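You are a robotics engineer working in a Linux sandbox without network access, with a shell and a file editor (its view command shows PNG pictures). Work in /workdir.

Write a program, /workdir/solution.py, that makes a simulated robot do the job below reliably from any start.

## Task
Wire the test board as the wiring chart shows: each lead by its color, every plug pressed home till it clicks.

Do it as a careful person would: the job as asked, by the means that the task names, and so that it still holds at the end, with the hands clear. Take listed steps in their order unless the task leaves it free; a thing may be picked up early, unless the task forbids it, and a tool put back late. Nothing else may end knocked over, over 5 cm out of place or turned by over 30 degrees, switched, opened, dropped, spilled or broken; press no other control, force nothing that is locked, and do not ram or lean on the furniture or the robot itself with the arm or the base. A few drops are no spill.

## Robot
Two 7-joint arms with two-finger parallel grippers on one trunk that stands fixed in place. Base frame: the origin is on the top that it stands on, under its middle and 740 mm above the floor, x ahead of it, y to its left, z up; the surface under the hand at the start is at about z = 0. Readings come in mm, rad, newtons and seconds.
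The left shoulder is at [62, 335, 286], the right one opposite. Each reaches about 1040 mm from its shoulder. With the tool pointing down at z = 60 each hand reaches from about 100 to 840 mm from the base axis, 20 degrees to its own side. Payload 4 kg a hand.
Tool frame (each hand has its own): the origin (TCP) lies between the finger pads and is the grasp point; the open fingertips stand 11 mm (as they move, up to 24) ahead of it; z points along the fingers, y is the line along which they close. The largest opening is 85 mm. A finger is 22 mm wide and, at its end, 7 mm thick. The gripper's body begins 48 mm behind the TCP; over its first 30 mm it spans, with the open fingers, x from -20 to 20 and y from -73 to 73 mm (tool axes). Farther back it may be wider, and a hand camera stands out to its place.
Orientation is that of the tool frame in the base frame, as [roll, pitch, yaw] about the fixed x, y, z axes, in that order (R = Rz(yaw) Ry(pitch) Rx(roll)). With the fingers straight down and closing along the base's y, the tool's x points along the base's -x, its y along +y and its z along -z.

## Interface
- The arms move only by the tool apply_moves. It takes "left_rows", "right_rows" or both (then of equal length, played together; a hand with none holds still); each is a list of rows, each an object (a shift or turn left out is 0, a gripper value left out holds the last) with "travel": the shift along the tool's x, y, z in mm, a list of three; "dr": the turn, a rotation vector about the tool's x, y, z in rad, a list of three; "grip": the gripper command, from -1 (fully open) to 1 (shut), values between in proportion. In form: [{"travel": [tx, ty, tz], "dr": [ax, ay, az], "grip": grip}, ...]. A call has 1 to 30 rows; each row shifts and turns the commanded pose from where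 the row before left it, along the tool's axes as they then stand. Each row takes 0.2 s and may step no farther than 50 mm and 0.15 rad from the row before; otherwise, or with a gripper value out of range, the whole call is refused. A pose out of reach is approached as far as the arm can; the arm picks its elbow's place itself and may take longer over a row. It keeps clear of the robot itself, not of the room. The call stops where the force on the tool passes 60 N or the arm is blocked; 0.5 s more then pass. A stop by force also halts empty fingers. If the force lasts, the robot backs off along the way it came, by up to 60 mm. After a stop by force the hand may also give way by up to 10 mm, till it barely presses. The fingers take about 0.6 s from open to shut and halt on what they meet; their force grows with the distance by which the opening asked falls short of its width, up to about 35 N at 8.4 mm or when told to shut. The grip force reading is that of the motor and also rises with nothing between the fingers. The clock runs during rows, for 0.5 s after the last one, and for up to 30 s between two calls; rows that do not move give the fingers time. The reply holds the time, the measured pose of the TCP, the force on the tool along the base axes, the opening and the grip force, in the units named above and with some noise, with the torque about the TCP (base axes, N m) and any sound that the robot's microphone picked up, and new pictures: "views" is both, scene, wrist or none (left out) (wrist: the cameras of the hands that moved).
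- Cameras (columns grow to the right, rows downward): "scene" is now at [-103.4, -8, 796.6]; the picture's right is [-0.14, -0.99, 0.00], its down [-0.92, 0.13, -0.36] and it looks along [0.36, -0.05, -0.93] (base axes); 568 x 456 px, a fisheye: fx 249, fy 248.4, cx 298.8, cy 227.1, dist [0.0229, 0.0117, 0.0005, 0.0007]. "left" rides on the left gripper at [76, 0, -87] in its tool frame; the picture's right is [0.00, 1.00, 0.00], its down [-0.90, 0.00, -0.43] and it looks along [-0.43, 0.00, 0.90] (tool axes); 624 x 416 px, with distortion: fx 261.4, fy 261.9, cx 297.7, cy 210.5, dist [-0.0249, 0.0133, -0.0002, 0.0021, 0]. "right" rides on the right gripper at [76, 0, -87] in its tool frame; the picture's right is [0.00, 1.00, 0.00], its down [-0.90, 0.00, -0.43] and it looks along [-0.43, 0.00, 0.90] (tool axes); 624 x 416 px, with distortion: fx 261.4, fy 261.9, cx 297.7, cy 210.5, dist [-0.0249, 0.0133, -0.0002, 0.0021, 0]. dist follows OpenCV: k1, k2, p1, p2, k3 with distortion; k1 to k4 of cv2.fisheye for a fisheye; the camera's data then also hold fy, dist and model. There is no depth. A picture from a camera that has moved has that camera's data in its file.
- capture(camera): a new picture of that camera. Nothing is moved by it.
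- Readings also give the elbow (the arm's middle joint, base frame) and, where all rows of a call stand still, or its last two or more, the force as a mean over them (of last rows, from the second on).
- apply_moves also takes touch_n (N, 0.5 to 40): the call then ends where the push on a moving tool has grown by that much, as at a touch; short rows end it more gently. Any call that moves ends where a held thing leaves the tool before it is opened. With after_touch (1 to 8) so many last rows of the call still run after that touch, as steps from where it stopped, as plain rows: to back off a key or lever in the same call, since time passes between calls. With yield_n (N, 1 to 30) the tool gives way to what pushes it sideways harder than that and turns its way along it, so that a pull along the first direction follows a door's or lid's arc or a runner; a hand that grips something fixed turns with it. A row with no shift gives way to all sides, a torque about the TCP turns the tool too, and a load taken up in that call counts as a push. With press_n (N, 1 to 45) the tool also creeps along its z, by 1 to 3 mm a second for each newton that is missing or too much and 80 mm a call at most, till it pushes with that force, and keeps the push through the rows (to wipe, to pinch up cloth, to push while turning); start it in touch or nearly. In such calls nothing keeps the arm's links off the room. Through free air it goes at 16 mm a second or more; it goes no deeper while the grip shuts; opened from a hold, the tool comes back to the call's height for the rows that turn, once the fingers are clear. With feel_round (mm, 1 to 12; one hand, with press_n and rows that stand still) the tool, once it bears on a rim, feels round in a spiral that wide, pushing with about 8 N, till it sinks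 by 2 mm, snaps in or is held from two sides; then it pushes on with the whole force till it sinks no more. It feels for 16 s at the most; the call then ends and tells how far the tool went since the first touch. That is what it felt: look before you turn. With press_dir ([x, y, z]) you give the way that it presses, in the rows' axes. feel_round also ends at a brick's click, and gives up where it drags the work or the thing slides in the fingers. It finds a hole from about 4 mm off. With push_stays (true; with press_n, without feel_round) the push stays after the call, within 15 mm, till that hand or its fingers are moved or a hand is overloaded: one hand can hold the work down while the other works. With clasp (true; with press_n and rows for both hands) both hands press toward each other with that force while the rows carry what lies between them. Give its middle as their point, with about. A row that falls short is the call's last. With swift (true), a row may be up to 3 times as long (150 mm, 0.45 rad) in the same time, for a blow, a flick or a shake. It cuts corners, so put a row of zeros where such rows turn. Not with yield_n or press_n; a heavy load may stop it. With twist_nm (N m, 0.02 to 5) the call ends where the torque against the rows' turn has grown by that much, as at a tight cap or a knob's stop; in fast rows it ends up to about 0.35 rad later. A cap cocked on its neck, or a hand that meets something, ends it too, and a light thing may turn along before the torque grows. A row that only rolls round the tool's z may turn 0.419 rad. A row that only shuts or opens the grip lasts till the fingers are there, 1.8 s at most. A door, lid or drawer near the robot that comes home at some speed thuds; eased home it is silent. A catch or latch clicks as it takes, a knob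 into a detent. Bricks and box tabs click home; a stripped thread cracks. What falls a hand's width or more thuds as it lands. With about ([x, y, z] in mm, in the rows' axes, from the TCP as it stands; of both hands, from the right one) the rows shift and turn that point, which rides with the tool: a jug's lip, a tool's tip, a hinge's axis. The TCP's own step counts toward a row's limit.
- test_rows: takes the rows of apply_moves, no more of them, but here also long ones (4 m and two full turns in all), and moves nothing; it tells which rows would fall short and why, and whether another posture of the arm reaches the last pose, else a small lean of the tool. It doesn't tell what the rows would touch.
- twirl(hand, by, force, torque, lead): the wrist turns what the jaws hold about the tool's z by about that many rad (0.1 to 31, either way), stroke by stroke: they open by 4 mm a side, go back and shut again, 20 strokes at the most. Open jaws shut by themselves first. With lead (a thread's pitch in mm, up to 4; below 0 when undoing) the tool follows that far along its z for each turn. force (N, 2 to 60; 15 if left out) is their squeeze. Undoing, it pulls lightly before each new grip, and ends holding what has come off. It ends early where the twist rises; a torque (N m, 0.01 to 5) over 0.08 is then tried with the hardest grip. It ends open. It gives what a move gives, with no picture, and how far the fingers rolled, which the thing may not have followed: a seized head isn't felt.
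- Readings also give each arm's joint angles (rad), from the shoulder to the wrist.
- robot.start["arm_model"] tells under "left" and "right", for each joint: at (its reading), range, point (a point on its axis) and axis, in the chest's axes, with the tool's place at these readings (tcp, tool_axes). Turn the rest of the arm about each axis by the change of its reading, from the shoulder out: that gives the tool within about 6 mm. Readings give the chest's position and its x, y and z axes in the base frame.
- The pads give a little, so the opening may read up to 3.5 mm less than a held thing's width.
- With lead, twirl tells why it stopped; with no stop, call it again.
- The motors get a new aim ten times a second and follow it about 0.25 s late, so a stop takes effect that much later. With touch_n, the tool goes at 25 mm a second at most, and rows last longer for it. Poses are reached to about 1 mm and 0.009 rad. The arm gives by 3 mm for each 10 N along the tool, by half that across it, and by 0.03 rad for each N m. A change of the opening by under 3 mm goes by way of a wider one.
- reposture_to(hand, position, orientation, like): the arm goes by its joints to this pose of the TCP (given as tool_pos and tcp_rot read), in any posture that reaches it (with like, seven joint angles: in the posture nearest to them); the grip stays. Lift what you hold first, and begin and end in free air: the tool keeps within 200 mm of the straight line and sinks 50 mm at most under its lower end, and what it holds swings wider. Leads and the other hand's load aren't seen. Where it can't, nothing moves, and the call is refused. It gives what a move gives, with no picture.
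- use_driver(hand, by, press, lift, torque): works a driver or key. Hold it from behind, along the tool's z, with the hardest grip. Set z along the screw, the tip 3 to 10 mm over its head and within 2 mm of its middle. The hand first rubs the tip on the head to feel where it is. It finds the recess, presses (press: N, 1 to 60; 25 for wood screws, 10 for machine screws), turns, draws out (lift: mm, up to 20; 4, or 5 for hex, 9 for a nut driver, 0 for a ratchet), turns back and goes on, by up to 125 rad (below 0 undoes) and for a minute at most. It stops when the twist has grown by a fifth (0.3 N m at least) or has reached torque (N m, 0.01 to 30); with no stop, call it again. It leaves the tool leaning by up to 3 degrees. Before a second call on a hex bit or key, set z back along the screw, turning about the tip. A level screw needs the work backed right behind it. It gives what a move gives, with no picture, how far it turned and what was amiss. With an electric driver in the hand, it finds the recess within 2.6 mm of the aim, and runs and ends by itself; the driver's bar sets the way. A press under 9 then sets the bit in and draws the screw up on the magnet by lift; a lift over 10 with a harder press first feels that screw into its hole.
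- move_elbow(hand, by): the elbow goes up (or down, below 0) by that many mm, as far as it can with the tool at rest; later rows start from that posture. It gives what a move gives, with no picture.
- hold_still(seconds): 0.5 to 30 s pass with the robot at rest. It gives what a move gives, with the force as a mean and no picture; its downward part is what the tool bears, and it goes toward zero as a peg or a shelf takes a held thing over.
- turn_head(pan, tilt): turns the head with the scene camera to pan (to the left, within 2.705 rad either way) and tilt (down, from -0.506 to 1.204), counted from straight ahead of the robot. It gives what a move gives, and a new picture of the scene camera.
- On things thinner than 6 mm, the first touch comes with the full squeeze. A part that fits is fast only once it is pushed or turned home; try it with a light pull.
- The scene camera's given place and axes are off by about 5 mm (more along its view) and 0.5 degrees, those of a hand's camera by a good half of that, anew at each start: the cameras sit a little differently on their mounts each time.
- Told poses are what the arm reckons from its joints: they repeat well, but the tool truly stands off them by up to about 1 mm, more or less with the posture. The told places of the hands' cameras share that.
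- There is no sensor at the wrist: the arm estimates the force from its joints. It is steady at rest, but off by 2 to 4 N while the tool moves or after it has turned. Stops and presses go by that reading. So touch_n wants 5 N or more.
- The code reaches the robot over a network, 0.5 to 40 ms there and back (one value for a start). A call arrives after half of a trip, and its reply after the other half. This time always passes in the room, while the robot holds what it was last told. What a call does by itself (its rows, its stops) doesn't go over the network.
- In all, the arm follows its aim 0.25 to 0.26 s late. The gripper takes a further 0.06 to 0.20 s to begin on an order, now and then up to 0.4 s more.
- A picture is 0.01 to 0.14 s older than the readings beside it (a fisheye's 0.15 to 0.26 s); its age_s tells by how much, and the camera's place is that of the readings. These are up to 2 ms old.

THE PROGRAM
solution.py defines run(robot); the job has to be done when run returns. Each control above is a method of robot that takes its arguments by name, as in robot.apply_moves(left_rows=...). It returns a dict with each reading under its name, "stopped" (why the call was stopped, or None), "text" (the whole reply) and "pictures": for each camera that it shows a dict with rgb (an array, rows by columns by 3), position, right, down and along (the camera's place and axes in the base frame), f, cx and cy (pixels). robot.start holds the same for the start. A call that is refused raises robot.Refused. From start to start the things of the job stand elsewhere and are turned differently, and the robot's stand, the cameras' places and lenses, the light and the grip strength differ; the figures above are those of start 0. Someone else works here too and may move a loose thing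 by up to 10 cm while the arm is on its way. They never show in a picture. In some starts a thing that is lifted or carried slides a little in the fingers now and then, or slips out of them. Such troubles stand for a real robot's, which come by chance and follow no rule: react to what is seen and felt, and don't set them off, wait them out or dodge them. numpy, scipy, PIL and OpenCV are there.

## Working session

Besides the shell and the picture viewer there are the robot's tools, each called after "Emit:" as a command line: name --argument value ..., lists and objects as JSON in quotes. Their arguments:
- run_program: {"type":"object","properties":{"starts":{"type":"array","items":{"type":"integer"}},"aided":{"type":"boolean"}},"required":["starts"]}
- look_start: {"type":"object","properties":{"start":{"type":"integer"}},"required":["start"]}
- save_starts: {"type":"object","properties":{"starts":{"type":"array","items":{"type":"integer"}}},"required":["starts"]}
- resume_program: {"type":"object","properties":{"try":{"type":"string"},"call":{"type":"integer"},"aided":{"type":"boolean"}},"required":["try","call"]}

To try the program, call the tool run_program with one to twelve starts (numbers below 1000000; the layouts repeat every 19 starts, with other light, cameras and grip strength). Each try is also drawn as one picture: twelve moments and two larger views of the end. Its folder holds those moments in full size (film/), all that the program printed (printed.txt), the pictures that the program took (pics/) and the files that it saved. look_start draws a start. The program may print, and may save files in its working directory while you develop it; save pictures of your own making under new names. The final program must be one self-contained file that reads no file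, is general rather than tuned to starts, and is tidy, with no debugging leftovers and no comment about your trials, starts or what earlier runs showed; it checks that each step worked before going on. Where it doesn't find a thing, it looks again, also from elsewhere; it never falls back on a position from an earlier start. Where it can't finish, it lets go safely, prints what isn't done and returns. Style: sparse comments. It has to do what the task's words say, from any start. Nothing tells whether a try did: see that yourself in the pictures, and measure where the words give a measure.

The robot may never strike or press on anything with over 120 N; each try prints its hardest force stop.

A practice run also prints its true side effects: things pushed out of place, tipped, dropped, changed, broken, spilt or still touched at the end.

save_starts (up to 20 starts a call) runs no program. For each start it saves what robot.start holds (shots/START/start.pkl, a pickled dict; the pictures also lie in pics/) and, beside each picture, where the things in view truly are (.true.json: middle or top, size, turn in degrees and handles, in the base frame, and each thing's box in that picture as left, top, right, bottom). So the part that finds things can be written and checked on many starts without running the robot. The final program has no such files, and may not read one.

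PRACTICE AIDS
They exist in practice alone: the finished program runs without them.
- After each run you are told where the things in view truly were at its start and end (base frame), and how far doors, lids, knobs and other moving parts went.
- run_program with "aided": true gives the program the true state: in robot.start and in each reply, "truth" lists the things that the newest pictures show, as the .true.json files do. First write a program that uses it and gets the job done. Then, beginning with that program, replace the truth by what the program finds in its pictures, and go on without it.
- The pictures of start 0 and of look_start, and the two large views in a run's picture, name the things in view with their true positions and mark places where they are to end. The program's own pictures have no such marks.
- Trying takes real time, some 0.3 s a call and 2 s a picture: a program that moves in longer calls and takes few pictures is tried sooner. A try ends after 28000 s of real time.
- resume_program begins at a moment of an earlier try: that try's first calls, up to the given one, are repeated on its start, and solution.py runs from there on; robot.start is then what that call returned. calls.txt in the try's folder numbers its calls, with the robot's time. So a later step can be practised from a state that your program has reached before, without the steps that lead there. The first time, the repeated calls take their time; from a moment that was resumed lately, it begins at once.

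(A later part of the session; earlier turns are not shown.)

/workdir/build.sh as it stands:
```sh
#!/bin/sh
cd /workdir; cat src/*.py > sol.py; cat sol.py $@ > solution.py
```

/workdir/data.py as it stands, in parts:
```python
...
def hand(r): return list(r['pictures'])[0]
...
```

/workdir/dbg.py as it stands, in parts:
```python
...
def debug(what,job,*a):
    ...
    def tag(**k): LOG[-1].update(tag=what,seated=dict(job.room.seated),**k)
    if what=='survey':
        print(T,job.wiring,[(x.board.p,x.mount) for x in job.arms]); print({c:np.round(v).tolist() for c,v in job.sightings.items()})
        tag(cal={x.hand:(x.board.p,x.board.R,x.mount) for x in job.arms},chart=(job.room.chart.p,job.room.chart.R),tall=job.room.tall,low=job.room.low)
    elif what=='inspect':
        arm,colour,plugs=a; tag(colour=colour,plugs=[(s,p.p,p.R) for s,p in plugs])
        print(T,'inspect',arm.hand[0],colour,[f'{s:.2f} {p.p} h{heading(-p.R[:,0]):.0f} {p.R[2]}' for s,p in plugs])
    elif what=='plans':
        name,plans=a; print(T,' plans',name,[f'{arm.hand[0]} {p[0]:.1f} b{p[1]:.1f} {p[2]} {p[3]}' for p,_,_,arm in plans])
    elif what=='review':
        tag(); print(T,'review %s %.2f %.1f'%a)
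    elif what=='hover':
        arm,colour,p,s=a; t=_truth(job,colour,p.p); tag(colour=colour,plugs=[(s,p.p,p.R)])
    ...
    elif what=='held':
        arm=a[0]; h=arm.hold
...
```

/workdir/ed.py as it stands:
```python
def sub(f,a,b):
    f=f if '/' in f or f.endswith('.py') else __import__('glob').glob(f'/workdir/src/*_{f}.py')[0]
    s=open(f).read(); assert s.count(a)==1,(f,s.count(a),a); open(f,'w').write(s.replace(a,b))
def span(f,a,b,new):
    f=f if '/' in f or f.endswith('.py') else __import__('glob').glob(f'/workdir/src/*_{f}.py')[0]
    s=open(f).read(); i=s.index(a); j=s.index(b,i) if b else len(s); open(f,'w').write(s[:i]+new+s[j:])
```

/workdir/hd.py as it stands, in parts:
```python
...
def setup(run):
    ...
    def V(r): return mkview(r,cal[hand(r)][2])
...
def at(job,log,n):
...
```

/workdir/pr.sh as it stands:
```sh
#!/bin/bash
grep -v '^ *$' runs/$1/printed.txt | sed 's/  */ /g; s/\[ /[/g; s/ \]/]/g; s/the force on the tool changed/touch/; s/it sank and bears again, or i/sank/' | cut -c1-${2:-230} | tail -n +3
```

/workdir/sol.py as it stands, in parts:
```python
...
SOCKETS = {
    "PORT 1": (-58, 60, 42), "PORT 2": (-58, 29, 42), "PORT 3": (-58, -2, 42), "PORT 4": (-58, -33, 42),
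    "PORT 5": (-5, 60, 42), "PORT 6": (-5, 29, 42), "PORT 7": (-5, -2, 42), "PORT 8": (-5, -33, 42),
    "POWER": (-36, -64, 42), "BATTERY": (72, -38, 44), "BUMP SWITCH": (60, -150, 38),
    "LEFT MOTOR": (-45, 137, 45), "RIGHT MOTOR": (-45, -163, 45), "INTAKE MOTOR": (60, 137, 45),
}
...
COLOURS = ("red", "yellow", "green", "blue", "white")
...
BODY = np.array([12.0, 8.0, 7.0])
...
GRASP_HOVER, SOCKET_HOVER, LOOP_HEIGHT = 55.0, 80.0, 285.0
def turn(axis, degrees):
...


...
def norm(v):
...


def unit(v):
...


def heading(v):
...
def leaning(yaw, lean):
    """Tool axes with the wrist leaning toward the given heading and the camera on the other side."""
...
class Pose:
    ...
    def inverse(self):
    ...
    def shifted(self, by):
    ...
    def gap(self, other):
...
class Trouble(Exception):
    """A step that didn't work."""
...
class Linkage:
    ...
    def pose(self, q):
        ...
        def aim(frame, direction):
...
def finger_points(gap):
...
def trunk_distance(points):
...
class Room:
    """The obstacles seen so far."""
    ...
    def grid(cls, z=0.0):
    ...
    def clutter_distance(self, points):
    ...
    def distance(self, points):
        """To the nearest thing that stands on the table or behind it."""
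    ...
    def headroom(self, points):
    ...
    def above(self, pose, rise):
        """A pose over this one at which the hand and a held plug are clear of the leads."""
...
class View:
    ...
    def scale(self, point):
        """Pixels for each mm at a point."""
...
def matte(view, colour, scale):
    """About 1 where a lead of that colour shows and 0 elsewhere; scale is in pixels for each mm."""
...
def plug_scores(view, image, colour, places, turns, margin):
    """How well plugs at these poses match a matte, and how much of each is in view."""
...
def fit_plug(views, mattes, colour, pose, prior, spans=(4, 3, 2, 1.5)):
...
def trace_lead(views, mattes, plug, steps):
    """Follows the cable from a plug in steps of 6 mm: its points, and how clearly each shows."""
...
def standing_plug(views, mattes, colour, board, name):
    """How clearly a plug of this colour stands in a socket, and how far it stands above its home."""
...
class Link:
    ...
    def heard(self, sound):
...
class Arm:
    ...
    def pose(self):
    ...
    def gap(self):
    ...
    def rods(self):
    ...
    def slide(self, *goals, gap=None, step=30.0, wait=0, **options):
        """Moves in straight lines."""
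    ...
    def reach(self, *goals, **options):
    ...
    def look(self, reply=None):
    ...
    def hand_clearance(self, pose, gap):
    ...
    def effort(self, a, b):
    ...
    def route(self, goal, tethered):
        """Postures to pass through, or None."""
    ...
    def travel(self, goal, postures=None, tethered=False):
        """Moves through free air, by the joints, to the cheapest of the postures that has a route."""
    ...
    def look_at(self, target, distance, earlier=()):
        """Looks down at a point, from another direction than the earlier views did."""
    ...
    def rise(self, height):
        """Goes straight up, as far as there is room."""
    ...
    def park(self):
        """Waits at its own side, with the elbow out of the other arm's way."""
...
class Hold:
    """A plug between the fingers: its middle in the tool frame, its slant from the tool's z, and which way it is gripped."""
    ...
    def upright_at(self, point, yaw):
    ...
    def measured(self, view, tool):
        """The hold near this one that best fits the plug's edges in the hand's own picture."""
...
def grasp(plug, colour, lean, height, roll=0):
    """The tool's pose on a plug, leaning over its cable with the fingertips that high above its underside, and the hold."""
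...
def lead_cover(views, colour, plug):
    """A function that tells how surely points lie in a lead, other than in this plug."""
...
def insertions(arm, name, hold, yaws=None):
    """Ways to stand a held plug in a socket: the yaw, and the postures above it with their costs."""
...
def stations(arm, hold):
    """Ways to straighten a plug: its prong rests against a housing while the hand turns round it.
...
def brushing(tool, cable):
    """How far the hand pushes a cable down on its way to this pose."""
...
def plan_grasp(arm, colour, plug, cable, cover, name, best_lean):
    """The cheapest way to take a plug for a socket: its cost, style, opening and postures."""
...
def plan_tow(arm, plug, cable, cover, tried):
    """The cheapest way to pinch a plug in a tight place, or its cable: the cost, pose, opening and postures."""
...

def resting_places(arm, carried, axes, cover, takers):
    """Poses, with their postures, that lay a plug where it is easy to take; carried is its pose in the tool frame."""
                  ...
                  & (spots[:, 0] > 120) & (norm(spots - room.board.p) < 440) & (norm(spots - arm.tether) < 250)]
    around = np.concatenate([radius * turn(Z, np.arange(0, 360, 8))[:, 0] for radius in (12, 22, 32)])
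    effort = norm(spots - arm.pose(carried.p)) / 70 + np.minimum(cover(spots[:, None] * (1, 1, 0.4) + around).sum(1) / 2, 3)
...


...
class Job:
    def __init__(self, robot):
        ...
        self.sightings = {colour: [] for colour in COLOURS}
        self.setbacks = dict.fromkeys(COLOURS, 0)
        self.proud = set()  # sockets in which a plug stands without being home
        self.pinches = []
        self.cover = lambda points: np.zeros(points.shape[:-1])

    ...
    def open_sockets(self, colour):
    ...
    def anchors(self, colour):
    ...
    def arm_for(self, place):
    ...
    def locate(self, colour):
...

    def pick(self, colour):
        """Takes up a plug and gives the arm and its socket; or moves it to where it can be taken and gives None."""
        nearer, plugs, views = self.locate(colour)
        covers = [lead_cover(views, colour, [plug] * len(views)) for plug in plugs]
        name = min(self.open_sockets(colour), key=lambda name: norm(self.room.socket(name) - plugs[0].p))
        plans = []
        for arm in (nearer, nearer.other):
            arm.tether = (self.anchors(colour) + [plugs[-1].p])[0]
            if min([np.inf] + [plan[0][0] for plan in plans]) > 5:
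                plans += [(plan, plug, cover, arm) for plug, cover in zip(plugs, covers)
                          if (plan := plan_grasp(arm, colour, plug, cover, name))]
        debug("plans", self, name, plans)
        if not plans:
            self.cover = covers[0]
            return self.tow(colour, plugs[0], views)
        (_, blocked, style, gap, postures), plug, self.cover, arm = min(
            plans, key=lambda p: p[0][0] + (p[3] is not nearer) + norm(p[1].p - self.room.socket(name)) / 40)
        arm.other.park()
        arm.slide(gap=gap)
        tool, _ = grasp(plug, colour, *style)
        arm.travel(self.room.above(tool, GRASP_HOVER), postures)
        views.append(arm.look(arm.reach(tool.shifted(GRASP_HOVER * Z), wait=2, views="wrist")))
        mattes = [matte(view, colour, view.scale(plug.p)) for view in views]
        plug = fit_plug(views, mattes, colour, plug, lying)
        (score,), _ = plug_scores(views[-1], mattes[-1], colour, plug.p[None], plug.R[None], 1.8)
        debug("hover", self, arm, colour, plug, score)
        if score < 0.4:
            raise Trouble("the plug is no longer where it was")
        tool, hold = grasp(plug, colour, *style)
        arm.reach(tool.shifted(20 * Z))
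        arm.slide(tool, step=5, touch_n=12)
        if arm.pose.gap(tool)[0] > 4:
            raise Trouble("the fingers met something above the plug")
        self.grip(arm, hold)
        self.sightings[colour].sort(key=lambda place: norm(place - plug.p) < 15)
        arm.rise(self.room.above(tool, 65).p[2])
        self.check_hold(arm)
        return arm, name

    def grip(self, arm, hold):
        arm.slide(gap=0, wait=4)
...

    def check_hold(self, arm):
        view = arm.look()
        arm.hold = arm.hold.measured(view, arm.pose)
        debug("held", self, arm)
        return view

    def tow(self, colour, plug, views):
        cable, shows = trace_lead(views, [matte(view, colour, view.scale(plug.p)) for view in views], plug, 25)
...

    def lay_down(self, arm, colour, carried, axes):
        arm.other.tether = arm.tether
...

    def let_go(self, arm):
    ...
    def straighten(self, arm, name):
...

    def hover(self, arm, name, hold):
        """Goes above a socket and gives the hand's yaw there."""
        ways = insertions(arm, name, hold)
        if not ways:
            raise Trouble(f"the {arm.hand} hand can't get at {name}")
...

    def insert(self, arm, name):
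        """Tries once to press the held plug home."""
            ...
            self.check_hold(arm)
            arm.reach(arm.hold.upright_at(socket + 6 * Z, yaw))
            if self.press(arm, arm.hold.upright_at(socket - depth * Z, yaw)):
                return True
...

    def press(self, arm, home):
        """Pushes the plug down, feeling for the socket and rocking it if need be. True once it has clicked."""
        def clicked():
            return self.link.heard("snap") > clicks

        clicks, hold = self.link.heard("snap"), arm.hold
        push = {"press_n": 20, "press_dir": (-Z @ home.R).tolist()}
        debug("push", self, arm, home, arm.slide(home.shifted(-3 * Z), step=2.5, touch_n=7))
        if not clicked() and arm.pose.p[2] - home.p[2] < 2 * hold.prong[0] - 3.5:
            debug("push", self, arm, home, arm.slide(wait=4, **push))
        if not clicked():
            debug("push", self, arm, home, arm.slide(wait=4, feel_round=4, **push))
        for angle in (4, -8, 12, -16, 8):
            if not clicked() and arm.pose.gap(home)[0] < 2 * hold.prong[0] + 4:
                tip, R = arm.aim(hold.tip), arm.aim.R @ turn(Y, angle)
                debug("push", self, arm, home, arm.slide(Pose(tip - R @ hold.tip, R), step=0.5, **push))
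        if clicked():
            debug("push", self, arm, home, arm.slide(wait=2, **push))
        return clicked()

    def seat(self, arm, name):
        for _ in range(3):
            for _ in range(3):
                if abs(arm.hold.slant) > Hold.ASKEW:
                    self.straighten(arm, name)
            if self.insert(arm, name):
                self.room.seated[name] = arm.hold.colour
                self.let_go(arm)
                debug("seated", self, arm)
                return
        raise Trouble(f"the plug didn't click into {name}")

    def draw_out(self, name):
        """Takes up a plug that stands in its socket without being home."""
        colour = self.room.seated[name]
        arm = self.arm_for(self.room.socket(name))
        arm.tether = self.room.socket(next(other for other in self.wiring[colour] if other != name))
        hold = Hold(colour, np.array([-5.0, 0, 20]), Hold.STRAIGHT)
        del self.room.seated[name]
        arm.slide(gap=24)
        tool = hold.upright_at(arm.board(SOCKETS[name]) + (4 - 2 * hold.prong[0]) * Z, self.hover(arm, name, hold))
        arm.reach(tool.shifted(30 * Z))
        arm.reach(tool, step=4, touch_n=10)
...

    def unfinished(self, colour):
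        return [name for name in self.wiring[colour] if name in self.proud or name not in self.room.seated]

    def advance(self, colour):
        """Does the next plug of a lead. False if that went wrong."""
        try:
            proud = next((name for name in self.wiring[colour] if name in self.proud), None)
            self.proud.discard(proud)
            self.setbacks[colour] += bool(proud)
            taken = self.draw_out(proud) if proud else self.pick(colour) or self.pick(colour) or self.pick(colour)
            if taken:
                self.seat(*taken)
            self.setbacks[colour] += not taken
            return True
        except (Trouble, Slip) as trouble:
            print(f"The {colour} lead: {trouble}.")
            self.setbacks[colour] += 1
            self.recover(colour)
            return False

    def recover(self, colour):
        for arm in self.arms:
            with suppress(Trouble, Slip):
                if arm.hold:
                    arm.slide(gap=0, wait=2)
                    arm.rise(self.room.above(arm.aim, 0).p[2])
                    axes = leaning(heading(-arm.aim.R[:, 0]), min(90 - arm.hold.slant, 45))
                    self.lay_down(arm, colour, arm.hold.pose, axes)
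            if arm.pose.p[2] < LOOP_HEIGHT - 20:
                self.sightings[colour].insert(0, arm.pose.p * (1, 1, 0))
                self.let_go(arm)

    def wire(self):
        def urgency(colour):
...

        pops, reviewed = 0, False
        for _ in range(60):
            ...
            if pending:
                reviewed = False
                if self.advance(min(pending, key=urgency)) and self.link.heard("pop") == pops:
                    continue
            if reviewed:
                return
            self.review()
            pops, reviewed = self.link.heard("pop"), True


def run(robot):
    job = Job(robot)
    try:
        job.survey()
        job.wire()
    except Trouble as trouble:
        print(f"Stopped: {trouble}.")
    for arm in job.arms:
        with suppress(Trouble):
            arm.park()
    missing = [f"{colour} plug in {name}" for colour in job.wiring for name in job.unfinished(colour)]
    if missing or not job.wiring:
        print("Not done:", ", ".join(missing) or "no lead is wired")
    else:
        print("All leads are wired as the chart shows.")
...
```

```bash
cd /workdir && cat > e3.py <<'E'
from ed import *
span('plan','def resting_places','    around =','''def open_spots(room):
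    """Places on the table, and how much room each has."""
    spots = Room.grid(BODY[2])[::5, ::5].reshape(-1, 3)
    spots = spots[(spots[:, 0] > 120) & (norm(spots - room.board.p) < 440)]
    return spots, np.min([room.distance(spots), room.clutter_distance(spots) + 10, trunk_distance(spots) - 25], 0)


def resting_places(arm, carried, axes, cover, takers):
    """Poses, with their postures, that lay a plug where it is easy to take; carried is its pose in the tool frame."""
    room = arm.room
    spots, space = open_spots(room)
    spots = spots[(space > 45) & (norm(spots - arm.tether) < 250)]
''')
sub('job','''        self.setbacks = dict.fromkeys(COLOURS, 0)
''','''        self.setbacks = dict.fromkeys(COLOURS, 0)
        self.streak = dict.fromkeys(COLOURS, 0)  # setbacks since a lead's last click
        self.seats = {}  # the hand's yaw and the kind of grip with which a plug went into each socket
''')
span('job','    def pick(','    def check_hold','''    def pick(self, colour):
        """Takes up a plug and gives the arm and its socket."""
        nearer, plugs, views = self.locate(colour)
        mattes = [matte(view, colour, view.scale(plugs[0].p)) for view in views]
        leads = []
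        for plug in plugs:
            cable, shows = trace_lead(views, mattes, plug, 25)
            leads.append((plug, cable[np.cumsum(shows < 0.4) < 5], lead_cover(views, colour, plug)))
        self.left.tether = self.right.tether = (self.anchors(colour) + [plugs[-1].p])[0]
        names = sorted(self.open_sockets(colour), key=lambda name: norm(self.room.socket(name) - plugs[0].p))
        plans = []
        for rank, (name, arm) in enumerate(product(names, (nearer, nearer.other))):
            for lead in leads if all(plan[0] > 6 for _, plan, *_ in plans) else ():
                if plan := plan_grasp(arm, colour, *lead, name, 48 - 13 * (self.streak[colour] % 3)):
                    plans.append((plan[0] + 1.5 * rank + norm(lead[0].p - self.room.socket(name)) / 40, plan, lead, arm, name))
        debug("plans", self, plans)
        if not plans:
            self.tow(colour, *leads[0])
            raise Trouble("its plug had to be moved to where a hand can take it")
        _, (_, style, gap, postures), (plug, _, self.cover), arm, name = min(plans, key=lambda plan: plan[0])
        arm.other.park()
        arm.slide(gap=gap)
        tool, _ = grasp(plug, colour, *style)
        arm.travel(self.room.above(tool, GRASP_HOVER), postures)
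        view = arm.look(arm.reach(tool.shifted(GRASP_HOVER * Z), wait=2, views="wrist"))
        image = matte(view, colour, view.scale(plug.p))
        plug = fit_plug(views + [view], mattes + [image], colour, plug, lying)
        (score,), _ = plug_scores(view, image, colour, plug.p[None], plug.R[None], 1.8)
        debug("hover", self, arm, colour, plug, score)
        if score < 0.4:
            raise Trouble("the plug is no longer where it was")
        self.close_on(arm, colour, plug, *style)
        self.sightings[colour].sort(key=lambda place: norm(place - plug.p) < 15)
        arm.rise(self.room.above(arm.aim, 65).p[2])
        self.check_hold(arm)
        return arm, name

    def close_on(self, arm, colour, plug, lean, height):
        """Grips a plug. One that lies on an edge is tried again with the hand rolled to either side."""
        likelier = np.copysign(22, np.sin(4 * np.arctan2(*plug.R[2, 1:])))
        for roll in (0, likelier, -likelier):
            tool, hold = grasp(plug, colour, lean, 5.5 if roll else height, roll)
            room = min(arm.hand_clearance(tool, 27), self.room.distance(tool(finger_points(27))).min())
            if roll and (room < 0 or not len(arm.postures(tool)[0])):
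                continue
            arm.reach(tool.shifted((6 if roll else 20) * Z))
            arm.slide(tool, step=5, touch_n=12)
            if arm.pose.gap(tool)[0] > 4:
                raise Trouble("the fingers met something above the plug")
            if self.grip(arm, hold):
                return
            debug("regrip", self, roll, arm.gap)
            if not 17 < arm.gap < 23:
                break
            arm.slide(gap=27, wait=2)
        raise Trouble("the fingers didn't close on the plug's sides")

    def grip(self, arm, hold):
        arm.slide(gap=0, wait=4)
        if 12.5 < arm.gap < 17.2:
            arm.hold = Hold(hold.colour, hold.middle, hold.slant, arm.gap > 15.1)
        return arm.hold

''')
sub('job','''        view = arm.look()
        arm.hold = arm.hold.measured(view, arm.pose)
        debug("held", self, arm)
        return view
''','''        view = arm.look()
        arm.hold = arm.hold.measured(view, arm.pose)
        debug("held", self, arm)
''')
span('job','    def tow(','    def lay_down','''    def tow(self, colour, plug, cable, cover):
        plans = [(plan, arm) for arm in self.arms if (plan := plan_tow(arm, plug, cable, cover, self.pinches))]
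        if not plans:
            self.streak[colour] += 2
            raise Trouble("no hand can get at its plug")
        (_, tool, gap, postures), arm = min(plans, key=lambda p: p[0][0] + norm(p[1].linkage.shoulder - plug.p) / 300)
        debug("tow", self, arm.hand, round(_, 1), tool.p, gap, tool.R[:, 2])
        self.cover = cover
        self.pinches.append(tool.p)
        arm.other.park()
        arm.slide(gap=gap)
        arm.travel(self.room.above(tool, GRASP_HOVER), postures)
        arm.reach(tool.shifted(25 * Z))
        arm.slide(tool.shifted(-6 * Z), step=4, touch_n=8)
        arm.slide(gap=0, wait=4)
        debug("pinched", self, arm.pose.p - tool.p, arm.gap)
        if arm.gap > 22:
            raise Trouble("the fingers didn't close on the lead")
        carried, axes = arm.pose.inverse() @ plug, arm.aim.R
        arm.rise(self.room.above(tool, 65).p[2])
        self.lay_down(arm, colour, carried, axes)

''')
sub('job','''    def hover(self, arm, name, hold):
        """Goes above a socket and gives the hand's yaw there."""
        ways = insertions(arm, name, hold)
''','''    def hover(self, arm, name, hold, yaws=None):
        """Goes above a socket and gives the hand's yaw there."""
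        ways = insertions(arm, name, hold, yaws)
''')
sub('job','''            arm.reach(arm.hold.upright_at(socket + 6 * Z, yaw))
''','''            arm.reach(arm.hold.upright_at(socket + 7 * Z, yaw))
            self.seats[name] = yaw, arm.hold.wide
''')
span('job','        def clicked():','    def unfinished','''        def clicked():
            return self.link.heard("snap") > clicks

        def entered():
            return -6 < arm.pose.p[2] - home.p[2] < 2 * hold.prong[0] - 3.5 and norm((arm.pose.p - home.p)[:2]) < 9

        clicks, hold = self.link.heard("snap"), arm.hold
        push = {"press_n": 20, "press_dir": (-Z @ home.R).tolist()}
        debug("push", self, arm, home, arm.slide(home.shifted(-3 * Z), step=2.5, touch_n=7))
        if not clicked() and entered():
            debug("push", self, arm, home, arm.slide(wait=4, **push))
        if not clicked() and arm.pose.p[2] > home.p[2] - 3:
            debug("push", self, arm, home, arm.slide(wait=4, feel_round=4, **push))
        for angle in (4, -8, 12, -16, 8):
            if not clicked() and entered():
                tip, R = arm.aim(hold.tip), arm.aim.R @ turn(Y, angle)
                debug("push", self, arm, home, arm.slide(Pose(tip - R @ hold.tip, R), step=0.5, **push))
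        if clicked():
            debug("push", self, arm, home, arm.slide(wait=2, **push))
        return clicked()

    def seat(self, arm, name):
        colour, socket = arm.hold.colour, self.room.socket(name) * (1, 1, 0)
        for _ in range(3):
            for _ in range(3):
                if abs(arm.hold.slant) > Hold.ASKEW:
                    self.straighten(arm, name)
            if self.insert(arm, name):
                self.room.seated[name], self.streak[colour] = colour, 0
                self.sightings[colour] = [socket + unit(p - socket) * min(norm(p - socket), 210) for p in self.sightings[colour][:1]]
                self.let_go(arm)
                debug("seated", self, arm)
                return
        raise Trouble(f"the plug didn't click into {name}")

    def draw_out(self, name):
        """Takes up a plug that stands in its socket."""
        colour, socket, (yaw, wide) = self.room.seated.pop(name), self.room.socket(name), self.seats[name]
        hold, yaws = Hold(colour, np.array([-7.0, 0, 21]), Hold.STRAIGHT, wide), [yaw, yaw + 180]
        self.left.tether = self.right.tether = socket + 200 * turn(Z, yaw)[:, 0]
        try:
            arm = self.arm_for(socket)
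            if not insertions(arm, name, hold, yaws):
                arm = arm.other
                arm.other.park()
            arm.slide(gap=24)
            tool = hold.upright_at(arm.board(SOCKETS[name]) + (1 - 2 * hold.prong[0]) * Z, self.hover(arm, name, hold, yaws))
            arm.reach(tool.shifted(30 * Z))
            arm.reach(tool, step=4, touch_n=10)
            if not self.grip(arm, hold):
                raise Trouble(f"the fingers didn't close on the plug in {name}")
        except Trouble:
            self.room.seated[name] = colour
            raise
        self.proud.discard(name)
        arm.rise(self.room.above(tool, SOCKET_HOVER).p[2])
        self.check_hold(arm)
        return arm

    def lay_out(self, arm, name):
        """Lifts a held lead and lets its other end down on open table near a socket."""
        spots, space = open_spots(self.room)
        merit = np.minimum(space, 150) - abs(norm(spots - self.room.socket(name)) - 240)
        for spot in spots[np.argsort(-merit)[:60:3]]:
            low = Pose(spot + 110 * Z, leaning(heading(spot - self.room.socket(name)), 0))
            postures = arm.postures(low.shifted(230 * Z), low)
            if len(postures[0]) and arm.hand_clearance(low, 16) > 15:
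                arm.rise(340)
                arm.travel(low.shifted(230 * Z), postures)
                arm.reach(low, step=15)
                arm.tether, self.sightings[arm.hold.colour] = spot, [spot]
                self.check_hold(arm)
                return

    def review(self):
        """Looks which sockets hold their plugs, and holds that against the clicks and pops heard."""
        def surplus():
            return len(seated) - len(self.proud) - self.link.heard("snap") + self.link.heard("pop")

        seated, views, heights = self.room.seated, [], {}
        arm = min(self.arms, key=lambda arm: norm(arm.pose.p - self.room.board.p))
        arm.other.park()
        for y in (80, 0, -80):
            views.append(arm.look_at(self.room.board((0, y * arm.side, 50)), 250, views))
        for colour, names in self.wiring.items():
            mattes = [matte(view, colour, view.scale(self.room.board.p)) for view in views]
            for name in self.seats.keys() & names:
                score, heights[name] = standing_plug(views, mattes, colour, arm.board, name)
                debug("review", self, name, score, heights[name])
                if name in seated and score < (0.22 if surplus() > 0 or name in self.proud else 0.1):
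                    del seated[name]
                    self.proud.discard(name)
                elif name not in seated and score > 0.35:
                    seated[name] = colour
                    self.proud.add(name)
        highest = sorted(seated.keys() - self.proud, key=lambda name: -heights[name])
        self.proud.update(name for name in highest[:max(surplus(), 0)] if heights[name] > 3)

''')
span('job','    def advance(','    def wire(','''    def advance(self, colour):
        """Does the next plug of a lead."""
        standing = sorted((name for name in self.wiring[colour] if name in self.room.seated), key=self.proud.__contains__)
        if standing and (standing[-1] in self.proud or self.streak[colour] > 2):
            name = standing[-1]
            self.setbacks[colour] += 1
            self.streak[colour] = 0
            arm = self.draw_out(name)
            if len(standing) == 1:
                self.lay_out(arm, name)
        else:
            arm, name = self.pick(colour)
        self.seat(arm, name)

    def recover(self, colour):
        for arm in self.arms:
            with suppress(Trouble, Slip):
                if arm.hold:
                    arm.slide(gap=0, wait=2)
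                    arm.rise(self.room.above(arm.aim, 0).p[2])
                    axes = leaning(heading(-arm.aim.R[:, 0]), min(90 - arm.hold.slant, 45))
                    self.lay_down(arm, colour, arm.hold.pose, axes)
            with suppress(Trouble):
                if arm.hold or arm.gap < 30 or self.room.headroom(arm.pose.p) < 40:
                    self.sightings[colour].insert(0, arm.pose.p * (1, 1, 0))
                    self.let_go(arm)

''')
span('job','        pops, reviewed = 0, False','def run(','''        reviewed = False
        for _ in range(80):
            pending = [colour for colour in self.wiring if self.unfinished(colour) and self.setbacks[colour] < 12]
            if not pending and reviewed:
                return
            doubtful = not pending
            if pending:
                colour, pops = min(pending, key=urgency), self.link.heard("pop")
                try:
                    self.advance(colour)
                except (Trouble, Slip) as trouble:
                    print(f"The {colour} lead: {trouble}.")
                    self.setbacks[colour] += 1
                    self.streak[colour] += 1
                    self.recover(colour)
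                    doubtful = isinstance(trouble, Slip)
                doubtful |= self.link.heard("pop") > pops
            reviewed = doubtful
            if doubtful:
                self.review()


''')
sub('dbg.py','''name,plans=a; print(T,' plans',name,[f'{arm.hand[0]} {p[0]:.1f} b{p[1]:.1f} {p[2]} {p[3]}' for p,_,_,arm in plans])''',
 '''print(T,' plans',[f'{name} {arm.hand[0]} {p[0]:.1f} {p[1]} {p[2]} br{brushing(grasp(l[0],None,*p[1])[0],l[1]):.0f}/{len(l[1])}' for _,p,l,arm,name in a[0]])''')
E
python3 e3.py; ./build.sh dbg.py; python3 -m pyflakes sol.py 2>/dev/null | grep -v "'debug'"; cat > t9.py <<'E'
from hd import *
import glob,time
# replay plans on logged inspections
for f in sorted(sum((glob.glob(f'runs/{p}*/log.pkl') for p in sys.argv[1:]),[])):
    run=f.split('/')[1]; job,log,V=setup(run)
    for a in job.arms:
        job.link.readings[a.hand+'_joint angles']=log[0][a.hand+'_joint angles']; a.rest=a.rods()
    for i,r in enumerate(log):
        if r['tag']=='inspect' and r['plugs'] and r['plugs'][0][0]>.5 and log[i-1]['tag']=='inspect':
            c=r['colour']; at(job,log,r['n']); views=[V(log[i-1]),V(r)]; t=time.process_time()
            if not job.anchors(c) and run!='013_start6': continue
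            P=Pose(*r['plugs'][0][1:]); M=[matte(v,c,v.scale(P.p)) for v in views]; cable,sh=trace_lead(views,M,P,25); cable=cable[np.cumsum(sh<.4)<5]
            cover=lead_cover(views,c,P); out=[]; near=getattr(job,hand(r))
            for arm in (near,near.other):
                arm.tether=(job.anchors(c)+[P.p+40])[0]; name=job.open_sockets(c)[0]
                p=plan_grasp(arm,c,P,cable,cover,name,48)
                if p:
                    tool,hold=grasp(P,c,*p[1]); out.append(f'{arm.hand} {p[0]:.1f} {p[1]} st{len(list(stations(arm,hold)))}')
                    if arm is near:
                        t=time.process_time(); o,k=p[3]; rt=arm.route(o[(arm.effort(arm.q,o)+k).argmin()],False); out.append(f'route {rt and len(rt)} {time.process_time()-t:.1f}s')
                    break
            print(run[4:],r['n'],c,P.p.round(),len(cable),[round(brushing(grasp(P,c,l,1.3)[0],cable)) for l in (54,46,38,30,22)],*out)
E
python3 t9.py 013_start6 013_start9 013_start3 013_start8
```

```text
start3 95 red [ 279. -240.   12.] 25 [0, 0, 0, 0, 0]
start3 112 red [ 220. -280.   11.] 25 [0, 0, 0, 0, 0] right 2.2 (46, 1.3) st62 route 1 0.0s
start3 136 red [ 218. -273.    8.] 25 [0, 0, 0, 0, 0] right 2.0 (46, 1.3) st62 route 1 0.0s
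start3 215 blue [262. 317.   8.] 25 [0, 0, 0, 0, 0] left 1.6 (46, 1.3) st49 route 1 0.0s
start3 320 white [ 376. -252.    7.] 25 [0, 0, 0, 0, 0] right 3.6 (30, 1.3) st30 route 1 0.0s
start3 400 yellow [192. 131.  10.] 25 [0, 0, 0, 0, 0] left 1.5 (46, 1.3) st27 route 1 0.0s
start3 476 green [ 238. -174.   11.] 25 [19, 17, 6, 0, 0] right 5.4 (46, 5) st18 route 1 0.0s
start3 498 green [ 238. -173.   13.] 25 [13, 13, 3, 0, 0] right 4.8 (46, 5) st18 route 1 0.0s
start6 60 red [ 238. -397.    7.] 25 [0, 0, 0, 0, 0] right 2.4 (38, 1.3) st57 route 1 0.0s
start6 97 red [ 269. -316.   12.] 25 [0, 0, 0, 0, 0] right 1.6 (46, 1.3) st55 route 1 0.0s
start6 142 blue [ 58. 202.   7.] 25 [0, 0, 0, 0, 0] left 3.5 (46, 1.3) st51 route 2 1.7s
start8 94 red [ 336. -275.   11.] 25 [0, 0, 0, 0, 0] right 5.2 (46, 5) st61 route 1 0.0s
start9 96 red [ 163. -277.    8.] 12 [10, 0, 0, 0, 0] right 2.3 (46, 1.3) st52 route 2 0.1s
start9 120 red [ 171. -276.    9.] 25 [30, 55, 61, 62, 61] right 6.1 (46, 1.3) st52 route 1 0.0s
start9 140 red [ 171. -274.    8.] 25 [70, 70, 71, 72, 73] right 7.2 (38, 1.3) st49 route 2 0.2s
start9 160 red [ 172. -273.    8.] 25 [70, 70, 70, 73, 75] right 7.2 (38, 1.3) st49 route 2 0.1s
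start9 222 blue [ 99. 138.   8.] 25 [0, 0, 0, 0, 0] left 2.7 (46, 1.3) st45 route 1 0.0s
start9 299 white [ 275. -397.    9.] 25 [0, 0, 0, 0, 0] right 2.5 (46, 1.3) st41 route 1 0.0s
start9 377 yellow [146. 164.   7.] 25 [0, 0, 0, 0, 0] left 1.7 (46, 1.3) st28 route 1 0.0s
start9 455 green [ 264. -292.    8.] 25 [14, 0, 0, 0, 0]
start9 469 green [ 267. -297.    9.] 25 [27, 7, 0, 0, 0]
start9 489 green [ 326. -410.    8.] 25 [0, 0, 0, 0, 0] left 3.2 (46, 1.3) st23
start9 507 green [ 356. -415.    7.] 25 [0, 0, 0, 0, 0] left 3.2 (46, 1.3) st23
start9 525 green [ 380. -391.    8.] 15 [0, 0, 0, 0, 0] left 3.2 (46, 1.3) st23
start9 543 green [ 394. -369.    7.] 24 [0, 0, 0, 0, 0] left 3.2 (46, 1.3) st23
start9 562 green [ 399. -355.    8.] 25 [0, 0, 0, 0, 0] left 3.6 (38, 1.3) st17
```

```bash
cd /workdir && ls && wc -l src/*.py && cat build.sh pr2.sh && ./build.sh dbg.py && ls runs | tail -20
```

```text
ba.pkl
ba.py
base0.py
boards.pkl
build.sh
cal.pkl
collect.py
data.py
dbg.py
e1.py
e2.py
e3.py
ed.py
feas.py
hd.py
hdata.py
lg.py
model0.py
mont.py
pics
pr.sh
pr2.sh
runs
shots
sol.py
solution.py
src
start0
sv.py
t1.py
t2.py
t3.py
t4.py
t5.py
t6.py
t7.py
t8.py
t9.py
t_cal.py
t_cal2.py
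t_ch.py
t_col.py
t_d.py
t_f.py
t_h.py
t_i.py
t_map.py
t_mat.py
t_ortho.py
t_plan.py
t_plug.py
t_r.py
t_shape.py
tr.py
v
vis0.py
  116 src/a_head.py
  192 src/b_kin.py
  104 src/c_cam.py
  121 src/d_board.py
  103 src/d_chart.py
  177 src/d_plug.py
  269 src/e_arm.py
  198 src/f_plan.py
  481 src/g_job.py
 1761 total
#!/bin/sh
cd /workdir; cat src/*.py > sol.py; cat sol.py $@ > solution.py
#!/bin/bash
./pr.sh $1 ${2:-170} | grep -v 'inspect . [a-z]* \[\]$' | awk '/ review /{ $1="";$2="";$3=""; r=r $0 ";"; next} {if(r){gsub(/  +/," ",r); gsub(/ MOTOR| SWITCH|ORT /,"",r); print "REVIEW" r; r=""} print}' 
010_start6
011_start12
011_start14
011_start3
011_start4
011_start5
011_start7
011_start8
011_start9
012_start0
012_start3
012_start8
013_start0
013_start10
013_start14
013_start3
013_start4
013_start6
013_start8
013_start9
```

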